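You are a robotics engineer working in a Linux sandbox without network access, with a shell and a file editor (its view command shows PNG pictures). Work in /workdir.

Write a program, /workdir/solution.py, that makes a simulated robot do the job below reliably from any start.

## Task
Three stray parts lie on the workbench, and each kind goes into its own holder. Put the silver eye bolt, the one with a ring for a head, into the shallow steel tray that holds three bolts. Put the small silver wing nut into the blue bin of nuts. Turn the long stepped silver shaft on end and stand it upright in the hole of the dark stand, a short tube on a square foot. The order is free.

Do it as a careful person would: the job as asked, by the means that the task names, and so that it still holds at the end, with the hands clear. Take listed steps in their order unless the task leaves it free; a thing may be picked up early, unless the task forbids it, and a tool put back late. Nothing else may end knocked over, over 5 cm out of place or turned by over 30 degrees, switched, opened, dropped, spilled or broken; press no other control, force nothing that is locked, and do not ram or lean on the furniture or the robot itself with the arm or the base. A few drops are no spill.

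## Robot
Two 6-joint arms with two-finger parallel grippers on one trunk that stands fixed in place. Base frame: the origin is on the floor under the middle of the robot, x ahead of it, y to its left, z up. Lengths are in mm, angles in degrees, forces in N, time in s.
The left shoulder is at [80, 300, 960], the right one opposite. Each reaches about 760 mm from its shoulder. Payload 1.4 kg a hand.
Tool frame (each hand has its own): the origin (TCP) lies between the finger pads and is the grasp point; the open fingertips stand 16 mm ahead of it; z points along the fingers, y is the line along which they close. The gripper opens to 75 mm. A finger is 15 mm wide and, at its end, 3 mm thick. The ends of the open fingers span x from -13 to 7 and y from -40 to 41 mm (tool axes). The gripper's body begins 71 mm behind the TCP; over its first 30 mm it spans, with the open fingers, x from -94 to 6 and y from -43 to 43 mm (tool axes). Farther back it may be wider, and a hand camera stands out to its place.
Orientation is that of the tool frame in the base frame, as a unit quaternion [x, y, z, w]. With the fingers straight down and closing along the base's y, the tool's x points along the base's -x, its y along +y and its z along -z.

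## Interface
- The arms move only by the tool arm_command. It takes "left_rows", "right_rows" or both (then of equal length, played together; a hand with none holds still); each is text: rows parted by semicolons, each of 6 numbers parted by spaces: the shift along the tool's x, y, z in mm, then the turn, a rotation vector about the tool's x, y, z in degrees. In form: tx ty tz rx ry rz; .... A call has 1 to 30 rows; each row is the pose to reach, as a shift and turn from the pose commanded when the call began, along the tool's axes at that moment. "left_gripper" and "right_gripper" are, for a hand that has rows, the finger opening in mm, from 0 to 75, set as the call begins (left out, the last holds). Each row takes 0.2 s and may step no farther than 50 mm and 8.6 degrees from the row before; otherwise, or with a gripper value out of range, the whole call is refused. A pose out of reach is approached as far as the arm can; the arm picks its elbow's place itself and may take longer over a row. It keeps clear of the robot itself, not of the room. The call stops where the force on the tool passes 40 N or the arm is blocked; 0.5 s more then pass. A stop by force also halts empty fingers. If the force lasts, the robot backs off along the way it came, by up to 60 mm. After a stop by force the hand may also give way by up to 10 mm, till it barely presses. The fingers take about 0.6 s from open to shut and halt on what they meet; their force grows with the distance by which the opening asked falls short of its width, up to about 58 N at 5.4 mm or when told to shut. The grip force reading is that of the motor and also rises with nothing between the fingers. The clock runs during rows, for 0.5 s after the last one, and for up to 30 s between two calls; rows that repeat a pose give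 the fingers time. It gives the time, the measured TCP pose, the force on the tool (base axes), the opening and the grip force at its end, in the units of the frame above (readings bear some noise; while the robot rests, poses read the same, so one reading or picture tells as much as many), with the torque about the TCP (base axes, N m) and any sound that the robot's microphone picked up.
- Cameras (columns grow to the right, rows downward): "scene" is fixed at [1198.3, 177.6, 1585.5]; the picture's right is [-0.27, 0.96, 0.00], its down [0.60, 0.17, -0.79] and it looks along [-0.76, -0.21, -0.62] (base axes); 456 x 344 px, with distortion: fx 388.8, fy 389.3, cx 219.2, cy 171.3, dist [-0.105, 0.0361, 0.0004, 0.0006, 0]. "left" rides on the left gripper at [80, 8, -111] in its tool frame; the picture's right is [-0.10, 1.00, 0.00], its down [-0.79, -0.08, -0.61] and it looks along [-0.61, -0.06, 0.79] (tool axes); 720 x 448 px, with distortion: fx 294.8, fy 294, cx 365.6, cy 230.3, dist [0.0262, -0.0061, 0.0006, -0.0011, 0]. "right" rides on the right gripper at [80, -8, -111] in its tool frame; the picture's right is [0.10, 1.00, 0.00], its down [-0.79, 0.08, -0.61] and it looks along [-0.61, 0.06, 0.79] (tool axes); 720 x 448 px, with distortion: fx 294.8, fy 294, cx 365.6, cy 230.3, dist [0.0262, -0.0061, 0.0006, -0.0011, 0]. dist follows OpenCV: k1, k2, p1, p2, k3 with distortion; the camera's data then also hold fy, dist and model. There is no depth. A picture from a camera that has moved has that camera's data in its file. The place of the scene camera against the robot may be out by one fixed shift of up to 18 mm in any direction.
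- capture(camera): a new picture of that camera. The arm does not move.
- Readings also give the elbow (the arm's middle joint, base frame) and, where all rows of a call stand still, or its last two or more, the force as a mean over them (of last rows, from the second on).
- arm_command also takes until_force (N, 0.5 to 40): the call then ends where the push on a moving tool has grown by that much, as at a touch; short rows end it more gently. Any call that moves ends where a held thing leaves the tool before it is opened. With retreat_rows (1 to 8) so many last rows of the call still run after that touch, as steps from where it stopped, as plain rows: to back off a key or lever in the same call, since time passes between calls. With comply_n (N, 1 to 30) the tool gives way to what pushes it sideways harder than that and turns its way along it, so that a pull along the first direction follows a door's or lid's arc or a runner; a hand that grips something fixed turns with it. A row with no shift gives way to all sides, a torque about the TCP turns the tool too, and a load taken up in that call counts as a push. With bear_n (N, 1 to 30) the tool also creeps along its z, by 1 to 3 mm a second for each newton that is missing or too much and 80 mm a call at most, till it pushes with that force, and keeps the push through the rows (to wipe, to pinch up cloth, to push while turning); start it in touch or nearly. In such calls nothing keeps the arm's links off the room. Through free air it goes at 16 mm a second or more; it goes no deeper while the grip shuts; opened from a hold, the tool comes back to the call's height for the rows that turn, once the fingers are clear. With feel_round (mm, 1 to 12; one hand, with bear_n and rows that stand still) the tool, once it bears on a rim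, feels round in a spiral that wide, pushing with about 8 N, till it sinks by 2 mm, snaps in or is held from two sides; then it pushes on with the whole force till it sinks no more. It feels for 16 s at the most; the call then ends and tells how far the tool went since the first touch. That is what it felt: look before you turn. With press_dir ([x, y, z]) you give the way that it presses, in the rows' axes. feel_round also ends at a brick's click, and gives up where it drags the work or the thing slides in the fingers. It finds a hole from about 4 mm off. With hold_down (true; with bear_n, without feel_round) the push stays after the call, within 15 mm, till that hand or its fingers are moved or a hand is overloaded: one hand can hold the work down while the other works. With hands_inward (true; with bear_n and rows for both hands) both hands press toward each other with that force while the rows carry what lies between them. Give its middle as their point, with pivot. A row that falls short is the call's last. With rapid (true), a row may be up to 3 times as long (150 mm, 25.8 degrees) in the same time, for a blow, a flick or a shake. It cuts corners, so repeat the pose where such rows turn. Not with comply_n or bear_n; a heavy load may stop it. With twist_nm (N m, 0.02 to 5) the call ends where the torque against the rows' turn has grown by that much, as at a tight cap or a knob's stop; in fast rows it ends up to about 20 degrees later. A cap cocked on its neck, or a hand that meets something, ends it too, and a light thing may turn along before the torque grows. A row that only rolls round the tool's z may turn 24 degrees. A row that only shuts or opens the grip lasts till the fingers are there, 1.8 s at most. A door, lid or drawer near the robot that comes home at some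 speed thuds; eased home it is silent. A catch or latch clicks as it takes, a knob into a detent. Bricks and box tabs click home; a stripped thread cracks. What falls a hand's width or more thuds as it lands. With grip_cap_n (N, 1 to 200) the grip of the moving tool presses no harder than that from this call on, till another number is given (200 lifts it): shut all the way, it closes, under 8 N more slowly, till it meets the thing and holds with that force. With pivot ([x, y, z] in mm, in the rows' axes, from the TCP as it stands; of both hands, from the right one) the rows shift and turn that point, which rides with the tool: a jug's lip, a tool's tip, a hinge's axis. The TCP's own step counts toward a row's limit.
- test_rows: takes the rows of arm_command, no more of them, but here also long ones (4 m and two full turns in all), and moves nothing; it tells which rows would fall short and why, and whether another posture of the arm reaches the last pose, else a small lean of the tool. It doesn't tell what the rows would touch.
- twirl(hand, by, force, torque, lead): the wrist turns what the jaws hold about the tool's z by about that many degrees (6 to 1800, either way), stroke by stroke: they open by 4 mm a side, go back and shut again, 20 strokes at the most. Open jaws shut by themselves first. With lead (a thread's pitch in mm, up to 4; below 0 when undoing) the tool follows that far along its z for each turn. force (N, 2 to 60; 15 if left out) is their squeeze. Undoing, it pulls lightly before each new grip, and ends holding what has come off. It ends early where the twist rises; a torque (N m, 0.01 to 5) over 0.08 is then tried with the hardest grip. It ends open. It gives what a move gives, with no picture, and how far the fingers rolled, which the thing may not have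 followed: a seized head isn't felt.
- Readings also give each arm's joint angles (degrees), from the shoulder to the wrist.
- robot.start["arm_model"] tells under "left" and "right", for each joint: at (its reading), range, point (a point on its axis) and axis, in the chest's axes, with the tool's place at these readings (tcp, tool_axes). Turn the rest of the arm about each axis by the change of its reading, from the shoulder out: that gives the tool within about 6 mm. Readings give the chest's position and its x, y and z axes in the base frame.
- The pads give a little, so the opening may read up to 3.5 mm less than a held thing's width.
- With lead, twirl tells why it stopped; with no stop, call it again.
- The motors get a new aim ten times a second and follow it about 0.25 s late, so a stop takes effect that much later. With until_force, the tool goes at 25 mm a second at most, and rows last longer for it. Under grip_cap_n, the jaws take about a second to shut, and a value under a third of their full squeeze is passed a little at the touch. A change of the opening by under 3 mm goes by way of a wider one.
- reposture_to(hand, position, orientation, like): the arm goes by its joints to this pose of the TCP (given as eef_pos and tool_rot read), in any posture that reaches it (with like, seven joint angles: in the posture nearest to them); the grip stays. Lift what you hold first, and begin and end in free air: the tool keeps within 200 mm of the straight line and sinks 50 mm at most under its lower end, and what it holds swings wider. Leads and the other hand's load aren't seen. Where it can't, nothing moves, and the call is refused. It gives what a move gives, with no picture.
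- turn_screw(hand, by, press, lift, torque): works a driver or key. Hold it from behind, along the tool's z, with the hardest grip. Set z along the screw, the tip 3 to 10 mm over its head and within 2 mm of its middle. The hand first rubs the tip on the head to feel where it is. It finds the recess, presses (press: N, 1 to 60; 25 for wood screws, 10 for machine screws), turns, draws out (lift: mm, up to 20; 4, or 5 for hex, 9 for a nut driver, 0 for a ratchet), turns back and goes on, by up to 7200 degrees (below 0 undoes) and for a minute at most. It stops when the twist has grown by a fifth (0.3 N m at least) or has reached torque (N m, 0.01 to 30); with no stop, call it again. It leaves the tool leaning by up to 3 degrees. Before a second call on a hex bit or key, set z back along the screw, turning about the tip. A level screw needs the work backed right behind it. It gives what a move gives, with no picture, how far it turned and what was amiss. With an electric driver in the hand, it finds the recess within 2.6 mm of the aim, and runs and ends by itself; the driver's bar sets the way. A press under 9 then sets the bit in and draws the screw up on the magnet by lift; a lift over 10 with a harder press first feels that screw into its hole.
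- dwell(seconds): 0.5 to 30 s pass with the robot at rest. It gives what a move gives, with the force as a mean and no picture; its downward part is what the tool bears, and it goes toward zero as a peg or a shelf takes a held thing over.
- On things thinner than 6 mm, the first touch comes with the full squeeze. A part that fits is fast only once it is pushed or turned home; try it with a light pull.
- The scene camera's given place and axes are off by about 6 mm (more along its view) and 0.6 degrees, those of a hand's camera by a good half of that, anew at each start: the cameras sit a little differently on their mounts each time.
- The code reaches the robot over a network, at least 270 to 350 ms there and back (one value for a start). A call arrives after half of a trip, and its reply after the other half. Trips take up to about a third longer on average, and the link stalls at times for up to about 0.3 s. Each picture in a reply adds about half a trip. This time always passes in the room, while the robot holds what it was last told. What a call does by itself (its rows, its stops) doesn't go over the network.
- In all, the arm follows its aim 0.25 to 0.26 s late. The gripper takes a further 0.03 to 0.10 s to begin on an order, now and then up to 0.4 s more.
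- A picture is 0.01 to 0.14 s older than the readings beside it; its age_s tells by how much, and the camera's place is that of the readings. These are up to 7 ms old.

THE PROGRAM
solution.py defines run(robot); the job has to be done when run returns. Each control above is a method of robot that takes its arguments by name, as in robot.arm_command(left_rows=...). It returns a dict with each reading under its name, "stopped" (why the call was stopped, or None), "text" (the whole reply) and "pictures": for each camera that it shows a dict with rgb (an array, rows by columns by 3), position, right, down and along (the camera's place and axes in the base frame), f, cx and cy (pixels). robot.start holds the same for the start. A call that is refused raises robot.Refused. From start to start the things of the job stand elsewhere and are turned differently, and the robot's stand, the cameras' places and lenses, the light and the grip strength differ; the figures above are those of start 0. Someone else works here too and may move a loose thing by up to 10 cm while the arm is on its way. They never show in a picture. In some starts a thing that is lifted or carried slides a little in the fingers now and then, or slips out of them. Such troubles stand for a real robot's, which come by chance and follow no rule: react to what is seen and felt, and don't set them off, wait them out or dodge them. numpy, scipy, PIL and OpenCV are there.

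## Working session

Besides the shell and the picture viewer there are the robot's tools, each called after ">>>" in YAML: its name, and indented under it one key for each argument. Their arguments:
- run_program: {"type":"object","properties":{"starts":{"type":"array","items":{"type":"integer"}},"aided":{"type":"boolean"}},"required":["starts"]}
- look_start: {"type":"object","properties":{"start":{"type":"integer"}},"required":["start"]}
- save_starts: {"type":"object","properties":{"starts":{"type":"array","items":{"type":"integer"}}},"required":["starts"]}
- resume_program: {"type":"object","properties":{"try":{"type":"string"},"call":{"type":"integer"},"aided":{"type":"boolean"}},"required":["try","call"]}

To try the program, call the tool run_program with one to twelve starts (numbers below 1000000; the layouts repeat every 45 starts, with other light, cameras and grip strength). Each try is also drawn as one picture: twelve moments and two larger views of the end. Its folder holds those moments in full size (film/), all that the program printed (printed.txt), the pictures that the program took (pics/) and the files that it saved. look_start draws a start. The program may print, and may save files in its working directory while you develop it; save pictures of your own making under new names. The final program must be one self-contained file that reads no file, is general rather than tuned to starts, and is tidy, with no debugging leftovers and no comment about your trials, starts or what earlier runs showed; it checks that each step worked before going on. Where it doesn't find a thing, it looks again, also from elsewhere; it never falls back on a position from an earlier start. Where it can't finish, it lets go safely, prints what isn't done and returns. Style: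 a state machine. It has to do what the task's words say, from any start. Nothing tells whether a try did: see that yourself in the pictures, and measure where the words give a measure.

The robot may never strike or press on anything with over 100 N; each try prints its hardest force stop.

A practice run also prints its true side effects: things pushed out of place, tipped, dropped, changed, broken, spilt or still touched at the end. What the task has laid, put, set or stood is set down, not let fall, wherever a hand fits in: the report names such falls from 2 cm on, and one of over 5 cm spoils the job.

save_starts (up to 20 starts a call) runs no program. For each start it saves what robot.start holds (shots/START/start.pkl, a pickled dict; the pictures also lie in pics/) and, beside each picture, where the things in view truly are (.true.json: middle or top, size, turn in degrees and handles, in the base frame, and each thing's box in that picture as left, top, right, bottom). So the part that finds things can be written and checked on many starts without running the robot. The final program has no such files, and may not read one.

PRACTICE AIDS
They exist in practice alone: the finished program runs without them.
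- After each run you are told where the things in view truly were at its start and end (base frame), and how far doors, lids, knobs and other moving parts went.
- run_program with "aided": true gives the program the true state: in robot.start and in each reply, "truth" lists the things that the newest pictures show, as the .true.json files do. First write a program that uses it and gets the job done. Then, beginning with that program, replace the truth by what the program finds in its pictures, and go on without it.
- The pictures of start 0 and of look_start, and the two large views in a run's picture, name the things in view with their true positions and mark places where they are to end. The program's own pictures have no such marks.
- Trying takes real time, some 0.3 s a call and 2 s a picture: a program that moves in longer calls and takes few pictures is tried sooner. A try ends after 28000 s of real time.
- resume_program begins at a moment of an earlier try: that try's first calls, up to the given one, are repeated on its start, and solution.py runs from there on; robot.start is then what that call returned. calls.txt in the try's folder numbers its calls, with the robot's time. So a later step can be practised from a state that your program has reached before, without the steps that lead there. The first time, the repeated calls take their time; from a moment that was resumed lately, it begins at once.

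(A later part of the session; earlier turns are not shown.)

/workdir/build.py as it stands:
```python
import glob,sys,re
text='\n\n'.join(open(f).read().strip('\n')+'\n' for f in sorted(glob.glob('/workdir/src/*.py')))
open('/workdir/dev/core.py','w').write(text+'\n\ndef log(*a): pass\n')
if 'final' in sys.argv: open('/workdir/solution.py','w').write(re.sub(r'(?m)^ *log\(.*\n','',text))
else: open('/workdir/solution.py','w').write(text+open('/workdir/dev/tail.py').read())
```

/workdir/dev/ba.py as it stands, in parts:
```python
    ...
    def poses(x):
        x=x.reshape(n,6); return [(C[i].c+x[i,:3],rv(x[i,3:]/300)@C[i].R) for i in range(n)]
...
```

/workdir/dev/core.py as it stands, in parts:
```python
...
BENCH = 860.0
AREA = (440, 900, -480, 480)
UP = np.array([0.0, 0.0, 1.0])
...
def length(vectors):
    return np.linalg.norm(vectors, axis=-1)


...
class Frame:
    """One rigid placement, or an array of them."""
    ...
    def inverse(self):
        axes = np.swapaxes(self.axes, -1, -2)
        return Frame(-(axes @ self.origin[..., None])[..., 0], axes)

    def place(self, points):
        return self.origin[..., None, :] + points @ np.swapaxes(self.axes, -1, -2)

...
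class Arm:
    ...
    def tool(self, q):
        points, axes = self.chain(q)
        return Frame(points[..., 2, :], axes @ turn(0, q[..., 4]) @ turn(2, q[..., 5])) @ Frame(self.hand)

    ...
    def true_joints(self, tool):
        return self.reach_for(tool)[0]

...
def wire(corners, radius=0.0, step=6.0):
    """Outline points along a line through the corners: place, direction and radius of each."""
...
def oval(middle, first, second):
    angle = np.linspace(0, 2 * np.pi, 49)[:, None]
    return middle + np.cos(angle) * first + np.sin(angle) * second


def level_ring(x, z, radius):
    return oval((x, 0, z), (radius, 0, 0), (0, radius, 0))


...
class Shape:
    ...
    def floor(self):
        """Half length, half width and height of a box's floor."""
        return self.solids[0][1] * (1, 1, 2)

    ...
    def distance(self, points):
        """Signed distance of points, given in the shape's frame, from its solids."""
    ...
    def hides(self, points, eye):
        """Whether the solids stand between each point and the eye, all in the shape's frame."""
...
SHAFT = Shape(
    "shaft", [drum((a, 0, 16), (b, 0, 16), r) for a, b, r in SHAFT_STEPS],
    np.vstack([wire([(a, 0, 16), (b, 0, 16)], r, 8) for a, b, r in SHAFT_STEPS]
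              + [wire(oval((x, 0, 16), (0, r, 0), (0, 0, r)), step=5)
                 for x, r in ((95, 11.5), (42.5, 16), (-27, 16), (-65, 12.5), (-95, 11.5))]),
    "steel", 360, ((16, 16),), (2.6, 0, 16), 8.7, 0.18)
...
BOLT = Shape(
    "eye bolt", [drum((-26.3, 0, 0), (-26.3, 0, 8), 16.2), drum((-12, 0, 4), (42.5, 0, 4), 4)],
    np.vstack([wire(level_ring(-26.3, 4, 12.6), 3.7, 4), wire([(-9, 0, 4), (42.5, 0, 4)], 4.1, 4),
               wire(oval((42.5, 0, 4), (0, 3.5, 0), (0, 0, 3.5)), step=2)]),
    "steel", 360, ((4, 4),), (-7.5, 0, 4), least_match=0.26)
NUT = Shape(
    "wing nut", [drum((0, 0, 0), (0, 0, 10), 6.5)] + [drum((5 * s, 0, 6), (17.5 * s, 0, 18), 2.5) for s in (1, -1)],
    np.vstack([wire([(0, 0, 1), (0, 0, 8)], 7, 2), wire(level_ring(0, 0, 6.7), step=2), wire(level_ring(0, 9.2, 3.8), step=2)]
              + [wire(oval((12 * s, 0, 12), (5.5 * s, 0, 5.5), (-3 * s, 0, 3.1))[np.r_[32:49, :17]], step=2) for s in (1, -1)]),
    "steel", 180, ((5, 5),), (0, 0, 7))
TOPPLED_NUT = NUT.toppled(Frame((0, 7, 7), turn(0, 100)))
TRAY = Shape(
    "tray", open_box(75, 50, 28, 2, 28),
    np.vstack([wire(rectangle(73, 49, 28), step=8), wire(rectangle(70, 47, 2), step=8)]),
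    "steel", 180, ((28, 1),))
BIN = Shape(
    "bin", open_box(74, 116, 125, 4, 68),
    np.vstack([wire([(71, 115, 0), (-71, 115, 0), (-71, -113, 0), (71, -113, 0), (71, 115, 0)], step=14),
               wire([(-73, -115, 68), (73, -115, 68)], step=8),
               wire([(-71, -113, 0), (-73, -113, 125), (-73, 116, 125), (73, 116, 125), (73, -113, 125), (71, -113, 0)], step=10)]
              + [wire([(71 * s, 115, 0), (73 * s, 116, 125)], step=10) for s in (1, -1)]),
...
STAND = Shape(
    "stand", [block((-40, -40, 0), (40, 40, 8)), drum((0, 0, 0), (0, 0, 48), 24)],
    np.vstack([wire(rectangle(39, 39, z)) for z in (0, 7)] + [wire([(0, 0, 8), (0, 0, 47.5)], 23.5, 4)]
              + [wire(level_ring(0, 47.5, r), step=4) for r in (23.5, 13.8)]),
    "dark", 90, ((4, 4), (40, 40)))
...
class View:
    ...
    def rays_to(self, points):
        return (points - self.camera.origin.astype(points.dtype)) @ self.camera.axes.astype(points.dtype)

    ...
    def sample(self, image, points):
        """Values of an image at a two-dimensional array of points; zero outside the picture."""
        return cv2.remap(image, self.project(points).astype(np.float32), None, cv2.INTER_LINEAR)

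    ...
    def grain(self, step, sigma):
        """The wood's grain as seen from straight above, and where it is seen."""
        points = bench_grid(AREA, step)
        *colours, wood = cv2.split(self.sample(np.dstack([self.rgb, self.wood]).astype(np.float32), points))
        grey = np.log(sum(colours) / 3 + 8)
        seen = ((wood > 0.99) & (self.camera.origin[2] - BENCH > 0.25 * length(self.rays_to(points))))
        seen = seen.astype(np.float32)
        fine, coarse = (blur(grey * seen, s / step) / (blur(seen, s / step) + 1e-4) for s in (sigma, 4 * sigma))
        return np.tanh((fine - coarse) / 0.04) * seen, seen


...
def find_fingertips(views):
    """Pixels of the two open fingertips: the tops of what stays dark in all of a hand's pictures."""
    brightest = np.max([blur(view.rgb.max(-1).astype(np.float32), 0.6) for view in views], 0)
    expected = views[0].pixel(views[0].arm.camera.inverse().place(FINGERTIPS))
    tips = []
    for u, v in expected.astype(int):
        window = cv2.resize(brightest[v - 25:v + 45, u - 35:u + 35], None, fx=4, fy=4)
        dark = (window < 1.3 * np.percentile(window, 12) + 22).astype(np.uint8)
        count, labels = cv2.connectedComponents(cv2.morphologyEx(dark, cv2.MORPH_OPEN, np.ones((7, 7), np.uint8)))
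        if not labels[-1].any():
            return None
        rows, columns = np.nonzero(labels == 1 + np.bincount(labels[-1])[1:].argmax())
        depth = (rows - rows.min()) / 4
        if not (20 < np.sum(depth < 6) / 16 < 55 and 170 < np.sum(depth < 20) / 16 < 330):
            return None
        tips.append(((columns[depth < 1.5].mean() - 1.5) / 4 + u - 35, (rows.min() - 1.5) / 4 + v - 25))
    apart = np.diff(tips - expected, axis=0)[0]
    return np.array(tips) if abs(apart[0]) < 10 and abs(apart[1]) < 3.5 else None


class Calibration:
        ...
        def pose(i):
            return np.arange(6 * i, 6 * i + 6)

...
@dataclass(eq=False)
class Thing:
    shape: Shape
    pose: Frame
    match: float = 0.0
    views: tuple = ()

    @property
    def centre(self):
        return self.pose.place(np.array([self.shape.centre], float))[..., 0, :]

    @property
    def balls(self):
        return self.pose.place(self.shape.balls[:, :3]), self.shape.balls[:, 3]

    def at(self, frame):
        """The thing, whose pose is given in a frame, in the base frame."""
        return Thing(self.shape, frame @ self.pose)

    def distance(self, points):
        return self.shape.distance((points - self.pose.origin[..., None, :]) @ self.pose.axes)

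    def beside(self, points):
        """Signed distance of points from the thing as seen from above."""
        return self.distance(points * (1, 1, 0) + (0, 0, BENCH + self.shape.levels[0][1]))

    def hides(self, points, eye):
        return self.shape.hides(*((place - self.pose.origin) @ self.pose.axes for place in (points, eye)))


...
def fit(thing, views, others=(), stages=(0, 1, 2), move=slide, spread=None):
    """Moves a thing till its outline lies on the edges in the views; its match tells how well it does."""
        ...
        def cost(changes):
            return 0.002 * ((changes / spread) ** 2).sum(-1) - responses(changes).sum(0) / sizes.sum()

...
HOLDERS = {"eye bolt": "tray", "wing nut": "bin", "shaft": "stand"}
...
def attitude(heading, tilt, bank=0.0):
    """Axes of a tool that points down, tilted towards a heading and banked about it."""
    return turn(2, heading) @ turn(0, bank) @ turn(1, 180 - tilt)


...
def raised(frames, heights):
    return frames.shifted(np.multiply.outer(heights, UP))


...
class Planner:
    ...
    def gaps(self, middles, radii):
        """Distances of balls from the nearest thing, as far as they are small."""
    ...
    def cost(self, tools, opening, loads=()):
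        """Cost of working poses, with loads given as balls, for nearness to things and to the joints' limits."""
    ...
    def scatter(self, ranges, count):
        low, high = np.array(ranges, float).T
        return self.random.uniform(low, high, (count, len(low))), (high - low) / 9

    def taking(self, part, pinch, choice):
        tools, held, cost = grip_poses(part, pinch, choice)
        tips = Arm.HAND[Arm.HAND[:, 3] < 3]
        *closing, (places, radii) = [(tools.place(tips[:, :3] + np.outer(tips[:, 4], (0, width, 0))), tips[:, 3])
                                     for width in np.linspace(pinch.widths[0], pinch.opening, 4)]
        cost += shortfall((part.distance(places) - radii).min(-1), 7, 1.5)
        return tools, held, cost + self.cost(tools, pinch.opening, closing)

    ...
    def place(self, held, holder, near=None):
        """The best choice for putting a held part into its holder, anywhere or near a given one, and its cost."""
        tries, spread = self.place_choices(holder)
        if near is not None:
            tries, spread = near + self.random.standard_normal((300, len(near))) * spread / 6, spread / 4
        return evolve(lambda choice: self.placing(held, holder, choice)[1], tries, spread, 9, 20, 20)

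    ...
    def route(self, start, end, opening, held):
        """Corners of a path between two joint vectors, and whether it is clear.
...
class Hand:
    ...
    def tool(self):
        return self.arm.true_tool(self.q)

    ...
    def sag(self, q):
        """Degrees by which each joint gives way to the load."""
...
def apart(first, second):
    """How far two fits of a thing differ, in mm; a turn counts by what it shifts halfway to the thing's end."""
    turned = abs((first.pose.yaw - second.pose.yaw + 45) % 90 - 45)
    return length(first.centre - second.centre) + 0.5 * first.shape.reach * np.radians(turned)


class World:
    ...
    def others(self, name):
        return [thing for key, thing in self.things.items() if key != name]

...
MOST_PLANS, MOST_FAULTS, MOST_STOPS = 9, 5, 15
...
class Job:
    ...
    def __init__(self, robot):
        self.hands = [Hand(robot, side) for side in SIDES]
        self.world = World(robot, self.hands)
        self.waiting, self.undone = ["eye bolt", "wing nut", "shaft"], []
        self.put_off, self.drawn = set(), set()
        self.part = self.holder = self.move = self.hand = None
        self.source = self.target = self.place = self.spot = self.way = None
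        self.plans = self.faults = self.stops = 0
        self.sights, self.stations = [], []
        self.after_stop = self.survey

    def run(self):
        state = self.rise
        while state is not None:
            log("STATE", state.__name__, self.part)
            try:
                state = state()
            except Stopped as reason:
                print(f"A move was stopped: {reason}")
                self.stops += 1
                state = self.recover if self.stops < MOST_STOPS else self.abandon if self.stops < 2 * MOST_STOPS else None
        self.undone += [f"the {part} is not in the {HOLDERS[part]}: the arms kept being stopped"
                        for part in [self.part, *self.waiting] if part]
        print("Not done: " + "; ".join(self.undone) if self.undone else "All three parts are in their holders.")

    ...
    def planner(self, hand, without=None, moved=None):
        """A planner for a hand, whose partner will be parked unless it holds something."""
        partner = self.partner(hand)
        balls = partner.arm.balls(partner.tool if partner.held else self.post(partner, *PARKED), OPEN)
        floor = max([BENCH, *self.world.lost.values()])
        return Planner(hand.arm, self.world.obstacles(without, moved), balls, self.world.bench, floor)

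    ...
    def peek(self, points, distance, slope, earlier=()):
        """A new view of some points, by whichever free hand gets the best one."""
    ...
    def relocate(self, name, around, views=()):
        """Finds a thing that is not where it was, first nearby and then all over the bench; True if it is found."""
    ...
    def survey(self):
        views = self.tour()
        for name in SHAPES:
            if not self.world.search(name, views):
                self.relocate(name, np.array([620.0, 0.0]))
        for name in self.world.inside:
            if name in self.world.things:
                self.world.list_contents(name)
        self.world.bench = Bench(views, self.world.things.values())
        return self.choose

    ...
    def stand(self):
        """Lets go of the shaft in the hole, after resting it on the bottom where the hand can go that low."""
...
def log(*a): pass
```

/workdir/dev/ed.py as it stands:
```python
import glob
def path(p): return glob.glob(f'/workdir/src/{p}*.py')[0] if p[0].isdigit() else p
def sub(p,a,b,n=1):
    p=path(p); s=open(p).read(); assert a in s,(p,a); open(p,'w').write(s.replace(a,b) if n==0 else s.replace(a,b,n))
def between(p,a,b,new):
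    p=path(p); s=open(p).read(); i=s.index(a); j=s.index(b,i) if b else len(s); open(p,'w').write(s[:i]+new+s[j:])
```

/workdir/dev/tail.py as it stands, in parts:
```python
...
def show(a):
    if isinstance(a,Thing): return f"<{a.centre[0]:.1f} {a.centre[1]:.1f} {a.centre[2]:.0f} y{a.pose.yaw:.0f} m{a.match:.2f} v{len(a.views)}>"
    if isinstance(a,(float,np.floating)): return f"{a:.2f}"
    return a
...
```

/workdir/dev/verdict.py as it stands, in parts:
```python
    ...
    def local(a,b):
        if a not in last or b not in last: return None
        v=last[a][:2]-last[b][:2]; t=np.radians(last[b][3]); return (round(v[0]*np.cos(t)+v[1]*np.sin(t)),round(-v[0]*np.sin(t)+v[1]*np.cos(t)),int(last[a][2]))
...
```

```bash
cd /workdir && awk 'length>120{print FILENAME":"FNR": "$0}' src/*.py | cut -c5-
```

```text
10_geometry.py:85:         young = young + random.standard_normal(young.shape) * spread * shrink * random.uniform(0.2, 1.2, (len(young), 1))
25_shapes.py:120:     np.vstack([wire([(0, 0, 1), (0, 0, 8)], 7, 2), wire(level_ring(0, 0, 6.7), step=2), wire(level_ring(0, 9.2, 3.8), step=2)]
25_shapes.py:121:               + [wire(oval((12 * s, 0, 12), (5.5 * s, 0, 5.5), (-3 * s, 0, 3.1))[np.r_[32:49, :17]], step=2) for s in (1, -1)]),
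25_shapes.py:132:                wire([(-71, -113, 0), (-73, -113, 125), (-73, 116, 125), (73, 116, 125), (73, -113, 125), (71, -113, 0)], step=10)]
30_views.py:113:             du, dv = ((c - a) / (4 * b - 2 * a - 2 * c + 1e-9) for a, b, c in (score[u - 1:u + 2, v], score[u, v - 1:v + 2]))
40_things.py:114:                           cv2.INTER_LINEAR).reshape(len(changes), -1) @ normals for field, start, slope, normals in terms])
40_things.py:193:     """The best match for a thing in an area, seen twice, clear of the others and on the bench if that is known; or None."""
40_things.py:204:     return next((thing for thing, score in found if thing.match - thing.shape.least_match > 0.3 * max(0.7 - score, 0)), None)
40_things.py:225:                     sheet += (view.sample(field, row.place(points)) * normals).sum((1, 2)) / length(normals).sum() * seen
50_plan.py:75:     """Heading, the way left to slide and lean of the shaft when it is let go; the more it leans, the less deep it gets."""
50_plan.py:84:     along, bank, back = np.clip(along, *pinch.along), np.clip(bank, -pinch.bank, pinch.bank), np.clip(back, 0, pinch.back)
50_plan.py:87:     tools = [thing.pose @ pinch.site @ Frame(middle, attitude(angle, tilt, bank)) @ Frame(np.multiply.outer(-pinch.bite - back, UP))
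50_plan.py:90:     cost = ((heading - straight) / pinch.askew) ** 4 + (tilt / 42) ** 4 + (rise / 4) ** 2 + (bank / 15) ** 2 + (back / 8) ** 2
50_plan.py:140:         return np.array([self.gaps(middles, radii).min(-1), (middles[..., 2] - floor - radii).min(-1), np.min(between, 0)])
50_plan.py:244:             cost += np.min([taker.taking(there, final, np.tile(grip, (len(choice), 1)))[2] + rest for grip, rest in ideals], 0)
50_plan.py:282:         way = UP + np.outer(back, tool.axes[:, 2] * (1, 1, 0)) / min(tool.axes[2, 2], -0.5) + np.outer(inward, (1, 0, 0))
50_plan.py:297:             low, high = np.minimum(self.arm.limits[:, 0] + 5, path[:, 1:3]), np.maximum(self.arm.limits[:, 1] - 5, path[:, 1:3])
50_plan.py:327:         """A tool pose near a start whose camera sees the points from about that far and steep, unlike earlier views; its cost."""
50_plan.py:343:                 cost += 5 * np.exp(4 * (sight @ (view.camera.origin - middle) / length(view.camera.origin - middle) - 1))
50_plan.py:346:             hidden = np.any([thing.hides(points + 0 * eyes, eyes) & (thing.distance(points) > 1) for thing in self.obstacles], 0)
50_plan.py:354:         tries, spread = self.scatter([(-130, 130), (10, 88), (distance - 50, distance + 150), (-180, 180), (12, 26), (-25, 25)], 8000)
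60_motion.py:56:         count = np.argmax(np.r_[length(self.arm.tool(aims + self.sag(aims)).origin - poses.origin) > self.MOST_SAG, True])
65_world.py:3: SHAPES = {"bin": [BIN], "stand": [STAND], "tray": [TRAY], "shaft": [SHAFT], "eye bolt": [BOLT], "wing nut": [NUT, TOPPLED_NUT]}
65_world.py:82:         seen = max((fit(known, [view], self.others(name), stages) for stages in ((0, 1, 2), (1, 2))), key=lambda seen: seen.match)
65_world.py:90:         """Whether a view of the scene camera shows a holder just as the one in which it was found; None if it is hidden."""
65_world.py:96:         """Whether a thing is where it was, going by a hand's view or, for a holder, the scene camera; None if it is hidden."""
65_world.py:101:         """Whether the views show a part in a box, apart from what lay there before; away from its spot it must show better."""
70_job.py:54:                 state = self.recover if self.stops < MOST_STOPS else self.abandon if self.stops < 2 * MOST_STOPS else None
70_job.py:79:         path, clear = self.planner(hand).route(hand.goal, hand.arm.true_joints(tool), max(hand.width, opening or 0), hand.held)
70_job.py:425:         spot = box.pose.place(np.r_[np.clip(local[:2], 25 - box.shape.floor[:2], box.shape.floor[:2] - 25), 10][None])[0]
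70_job.py:470:             self.sights.append(self.peek(stand.pose.origin + np.outer((5, 25, 45, 70, 100, 150), UP), 230, 25, self.sights[-3:]))
```

```bash
cd /workdir && cp dev/core.py /tmp/core_before.py && dev/py - <<'E'
from ed import *
sub('10','''        young = young + random.standard_normal(young.shape) * spread * shrink * random.uniform(0.2, 1.2, (len(young), 1))
''','''        steps = random.standard_normal(young.shape) * spread * shrink
        young = young + steps * random.uniform(0.2, 1.2, (len(young), 1))
''')
sub('25','''    np.vstack([wire([(0, 0, 1), (0, 0, 8)], 7, 2), wire(level_ring(0, 0, 6.7), step=2), wire(level_ring(0, 9.2, 3.8), step=2)]
              + [wire(oval((12 * s, 0, 12), (5.5 * s, 0, 5.5), (-3 * s, 0, 3.1))[np.r_[32:49, :17]], step=2) for s in (1, -1)]),
''','''    np.vstack([wire([(0, 0, 1), (0, 0, 8)], 7, 2)]
              + [wire(level_ring(0, z, r), step=2) for z, r in ((0, 6.7), (9.2, 3.8))]
              + [wire(oval((12 * s, 0, 12), (5.5 * s, 0, 5.5), (-3 * s, 0, 3.1))[np.r_[32:49, :17]], step=2)
                 for s in (1, -1)]),
''')
sub('25','''               wire([(-71, -113, 0), (-73, -113, 125), (-73, 116, 125), (73, 116, 125), (73, -113, 125), (71, -113, 0)], step=10)]
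''','''               wire([(-71, -113, 0), (-73, -113, 125), (-73, 116, 125),
                     (73, 116, 125), (73, -113, 125), (71, -113, 0)], step=10)]
''')
sub('30','''            du, dv = ((c - a) / (4 * b - 2 * a - 2 * c + 1e-9) for a, b, c in (score[u - 1:u + 2, v], score[u, v - 1:v + 2]))
''','''            du, dv = ((c - a) / (4 * b - 2 * a - 2 * c + 1e-9)
                      for a, b, c in (score[u - 1:u + 2, v], score[u, v - 1:v + 2]))
''')
sub('30','count, labels = cv2.connectedComponents(cv2.morphologyEx(dark, cv2.MORPH_OPEN, np.ones((7, 7), np.uint8)))','labels = cv2.connectedComponents(cv2.morphologyEx(dark, cv2.MORPH_OPEN, np.ones((7, 7), np.uint8)))[1]')
sub('30','''    apart = np.diff(tips - expected, axis=0)[0]
    return np.array(tips) if abs(apart[0]) < 10 and abs(apart[1]) < 3.5 else None''','''    across, down = np.diff(tips - expected, axis=0)[0]
    return np.array(tips) if abs(across) < 10 and abs(down) < 3.5 else None''')
sub('30','''        seen = ((wood > 0.99) & (self.camera.origin[2] - BENCH > 0.25 * length(self.rays_to(points))))
        seen = seen.astype(np.float32)
''','''        steep = self.camera.origin[2] - BENCH > 0.25 * length(self.rays_to(points))
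        seen = ((wood > 0.99) & steep).astype(np.float32)
''')
sub('40','''                          cv2.INTER_LINEAR).reshape(len(changes), -1) @ normals for field, start, slope, normals in terms])
''','''                          cv2.INTER_LINEAR).reshape(len(changes), -1) @ normals
                for field, start, slope, normals in terms])
''')
sub('40','"""The best match for a thing in an area, seen twice, clear of the others and on the bench if that is known; or None."""','"""The best match for a thing in an area that is seen twice, clear of the others and on the bench; or None."""')
sub('40','''    return next((thing for thing, score in found if thing.match - thing.shape.least_match > 0.3 * max(0.7 - score, 0)), None)
''','''    sure = (thing for thing, score in found if thing.match - thing.shape.least_match > 0.3 * max(0.7 - score, 0))
    return next(sure, None)
''')
sub('40','''                    sheet += (view.sample(field, row.place(points)) * normals).sum((1, 2)) / length(normals).sum() * seen
''','''                    response = (view.sample(field, row.place(points)) * normals).sum((1, 2))
                    sheet += response / length(normals).sum() * seen
''')
sub('40','''class Thing:
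''','''class Thing:
    """A shape at a pose, with the views that it was fitted to and how well it matched them."""
''')
sub('50','"""Heading, the way left to slide and lean of the shaft when it is let go; the more it leans, the less deep it gets."""','"""Heading, way left to slide and lean of the shaft as it is let go; the more it leans, the less deep it gets."""')
sub('50','''    along, bank, back = np.clip(along, *pinch.along), np.clip(bank, -pinch.bank, pinch.bank), np.clip(back, 0, pinch.back)
''','''    along, back = np.clip(along, *pinch.along), np.clip(back, 0, pinch.back)
    bank = np.clip(bank, -pinch.bank, pinch.bank)
''')
sub('50','''    tools = [thing.pose @ pinch.site @ Frame(middle, attitude(angle, tilt, bank)) @ Frame(np.multiply.outer(-pinch.bite - back, UP))
             for angle in (heading, straight)]
''','''    behind = Frame(np.multiply.outer(-pinch.bite - back, UP))
    tools = [thing.pose @ pinch.site @ Frame(middle, attitude(angle, tilt, bank)) @ behind
             for angle in (heading, straight)]
''')
sub('50','''    cost = ((heading - straight) / pinch.askew) ** 4 + (tilt / 42) ** 4 + (rise / 4) ** 2 + (bank / 15) ** 2 + (back / 8) ** 2
    return raised(tools[0], rise), Thing(thing.shape, raised(tools[1], rise).inverse() @ thing.pose), cost + pinch.risk
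''','''    cost = ((heading - straight) / pinch.askew) ** 4 + (tilt / 42) ** 4
    cost += (rise / 4) ** 2 + (bank / 15) ** 2 + (back / 8) ** 2 + pinch.risk
    return raised(tools[0], rise), Thing(thing.shape, raised(tools[1], rise).inverse() @ thing.pose), cost
''')
sub('50','''        return np.array([self.gaps(middles, radii).min(-1), (middles[..., 2] - floor - radii).min(-1), np.min(between, 0)])
''','''        over_floor = middles[..., 2] - floor - radii
        return np.array([self.gaps(middles, radii).min(-1), over_floor.min(-1), np.min(between, 0)])
''')
sub('50','''            cost += np.min([taker.taking(there, final, np.tile(grip, (len(choice), 1)))[2] + rest for grip, rest in ideals], 0)
''','''            cost += np.min([taker.taking(there, final, np.tile(grip, (len(choice), 1)))[2] + rest
                            for grip, rest in ideals], 0)
''')
sub('50','''        way = UP + np.outer(back, tool.axes[:, 2] * (1, 1, 0)) / min(tool.axes[2, 2], -0.5) + np.outer(inward, (1, 0, 0))
''','''        backward = tool.axes[:, 2] * (1, 1, 0) / min(tool.axes[2, 2], -0.5)
        way = UP + np.outer(back, backward) + np.outer(inward, (1, 0, 0))
''')
sub('50','''            low, high = np.minimum(self.arm.limits[:, 0] + 5, path[:, 1:3]), np.maximum(self.arm.limits[:, 1] - 5, path[:, 1:3])
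''','''            low = np.minimum(self.arm.limits[:, 0] + 5, path[:, 1:3])
            high = np.maximum(self.arm.limits[:, 1] - 5, path[:, 1:3])
''')
sub('50','''        """A tool pose near a start whose camera sees the points from about that far and steep, unlike earlier views; its cost."""
''','''        """A tool pose near a start from which the camera sees some points, and its cost.

        The view is about that far and steep, and unlike the earlier ones.
        """
''')
sub('50','''                cost += 5 * np.exp(4 * (sight @ (view.camera.origin - middle) / length(view.camera.origin - middle) - 1))
''','''                before = view.camera.origin - middle
                cost += 5 * np.exp(4 * (sight @ before / length(before) - 1))
''')
sub('50','''            hidden = np.any([thing.hides(points + 0 * eyes, eyes) & (thing.distance(points) > 1) for thing in self.obstacles], 0)
            hidden = hidden.mean(-1)
''','''            hidden = np.any([thing.hides(points + 0 * eyes, eyes) & (thing.distance(points) > 1)
                             for thing in self.obstacles], 0).mean(-1)
''')
sub('50','''        tries, spread = self.scatter([(-130, 130), (10, 88), (distance - 50, distance + 150), (-180, 180), (12, 26), (-25, 25)], 8000)
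''','''        ranges = [(-130, 130), (10, 88), (distance - 50, distance + 150), (-180, 180), (12, 26), (-25, 25)]
        tries, spread = self.scatter(ranges, 8000)
''')
sub('60','''        count = np.argmax(np.r_[length(self.arm.tool(aims + self.sag(aims)).origin - poses.origin) > self.MOST_SAG, True])
''','''        sags = length(self.arm.tool(aims + self.sag(aims)).origin - poses.origin)
        count = np.argmax(np.r_[sags > self.MOST_SAG, True])
''')
sub('65','''SHAPES = {"bin": [BIN], "stand": [STAND], "tray": [TRAY], "shaft": [SHAFT], "eye bolt": [BOLT], "wing nut": [NUT, TOPPLED_NUT]}
''','''SHAPES = {"bin": [BIN], "stand": [STAND], "tray": [TRAY],
          "shaft": [SHAFT], "eye bolt": [BOLT], "wing nut": [NUT, TOPPLED_NUT]}
''')
sub('65','''        seen = max((fit(known, [view], self.others(name), stages) for stages in ((0, 1, 2), (1, 2))), key=lambda seen: seen.match)
''','''        fits = [fit(known, [view], self.others(name), stages) for stages in ((0, 1, 2), (1, 2))]
        seen = max(fits, key=lambda thing: thing.match)
''')
sub('65','"""Whether a view of the scene camera shows a holder just as the one in which it was found; None if it is hidden."""','"""Whether the scene camera shows a holder just as it did when that was found; None if it is hidden."""')
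sub('65','''"""Whether a thing is where it was, going by a hand's view or, for a holder, the scene camera; None if it is hidden."""''','''"""Whether a thing is where it was, by a hand's view or, for a holder, the scene camera; None if hidden."""''')
sub('65','''        """Whether the views show a part in a box, apart from what lay there before; away from its spot it must show better."""
''','''        """Whether the views show a part in a box, apart from what lay there before.

        The farther it is from the spot where it was let go, the better it has to show.
        """
''')
sub('70','''            except Stopped as reason:
                print(f"A move was stopped: {reason}")
                self.stops += 1
                state = self.recover if self.stops < MOST_STOPS else self.abandon if self.stops < 2 * MOST_STOPS else None
        self.undone += [f"the {part} is not in the {HOLDERS[part]}: the arms kept being stopped"
''','''            except (Stopped, ArithmeticError, LookupError, ValueError, cv2.error) as reason:
                log("TROUBLE", traceback.format_exc())
                print(f"The step {state.__name__} broke off: {reason}")
                self.stops += 1
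                if self.stops >= 2 * MOST_STOPS:
                    break
                state = self.recover if self.stops < MOST_STOPS else self.abandon
        self.undone += [f"the {part} is not in the {HOLDERS[part]}: too many steps broke off"
''')
sub('70','''        path, clear = self.planner(hand).route(hand.goal, hand.arm.true_joints(tool), max(hand.width, opening or 0), hand.held)
''','''        widest = max(hand.width, opening or 0)
        path, clear = self.planner(hand).route(hand.goal, hand.arm.true_joints(tool), widest, hand.held)
''')
sub('70','''        spot = box.pose.place(np.r_[np.clip(local[:2], 25 - box.shape.floor[:2], box.shape.floor[:2] - 25), 10][None])[0]
''','''        inner = box.shape.floor[:2] - 25
        spot = box.pose.place(np.r_[np.clip(local[:2], -inner, inner), 10][None])[0]
''')
sub('70','''        self.stations = []
        for _ in range(2):
            self.sights.append(self.peek(stand.pose.origin + np.outer((5, 25, 45, 70, 100, 150), UP), 230, 25, self.sights[-3:]))
''','''        axis = stand.pose.origin + np.outer((5, 25, 45, 70, 100, 150), UP)
        self.stations = []
        for _ in range(2):
            self.sights.append(self.peek(axis, 230, 25, self.sights[-3:]))
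''')
sub('70','self.relocate(name, np.array([620.0, 0.0]))','self.relocate(name, np.reshape(AREA, (2, 2)).mean(1))')
for name,doc in dict(
  rise='Lifts both hands to where their cameras overlook the bench.',
  survey="Finds the parts, their holders, what lies in those, and the bench's free room.",
  choose='Turns to the next part.',
  grasp='Goes down on the thing and shuts the fingers; their width tells whether they hold it.',
  lift='Lifts the thing and makes sure that it came along.',
  set_aside='Carries the part to its target on the bench and lowers it there.',
  put_back='Makes the place that the part came from its target.',
  lay='Lowers the part to the floor of its box and lets go; if something is in the way, it tries elsewhere.',
  finish='Takes both hands clear of the work.',
  draw_x='').items():
    if doc: sub('70',f'    def {name}(self):\n',f'    def {name}(self):\n        """{doc}"""\n')
E
awk 'length>120{print FILENAME":"FNR": "$0}' src/*.py | cut -c5-; dev/rs; cat dev/smoke.py | head -20
```

```text
# replays logged replies into solution.py until the calls differ in kind
import sys,pickle,runpy,os
L=pickle.load(open(f'/workdir/runs/{sys.argv[1]}/log.pkl','rb')); N=int(sys.argv[2]) if len(sys.argv)>2 else 9999
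class R:
    class Refused(Exception): pass
    start=L[0][2]; i=0
    def __getattr__(s,name):
        def call(**k):
            R.i+=1
            if R.i>=min(len(L),N) or L[R.i][0]!=name: print('replay ends at',R.i); raise KeyboardInterrupt
            return L[R.i][2]
        return call
os.makedirs('/tmp/smoke',exist_ok=True); os.chdir('/tmp/smoke')
runpy.run_path('/workdir/solution.py')['run'](R())
```

```bash
cd /workdir && time dev/py dev/smoke.py 027_start57 2>&1 | tail -5; diff <(grep '^>' /tmp/smoke/calls.log | grep -v route) <(grep '^>' runs/027_start57/calls.log | grep -v route) | head -10
```

```text
All three parts are in their holders.
real	1m12.068s
user	1m11.184s
sys	0m1.428s
```

```bash
cd /workdir && echo "CAP=650" > dev/config.py && python build.py
```

```text
(no output)
```

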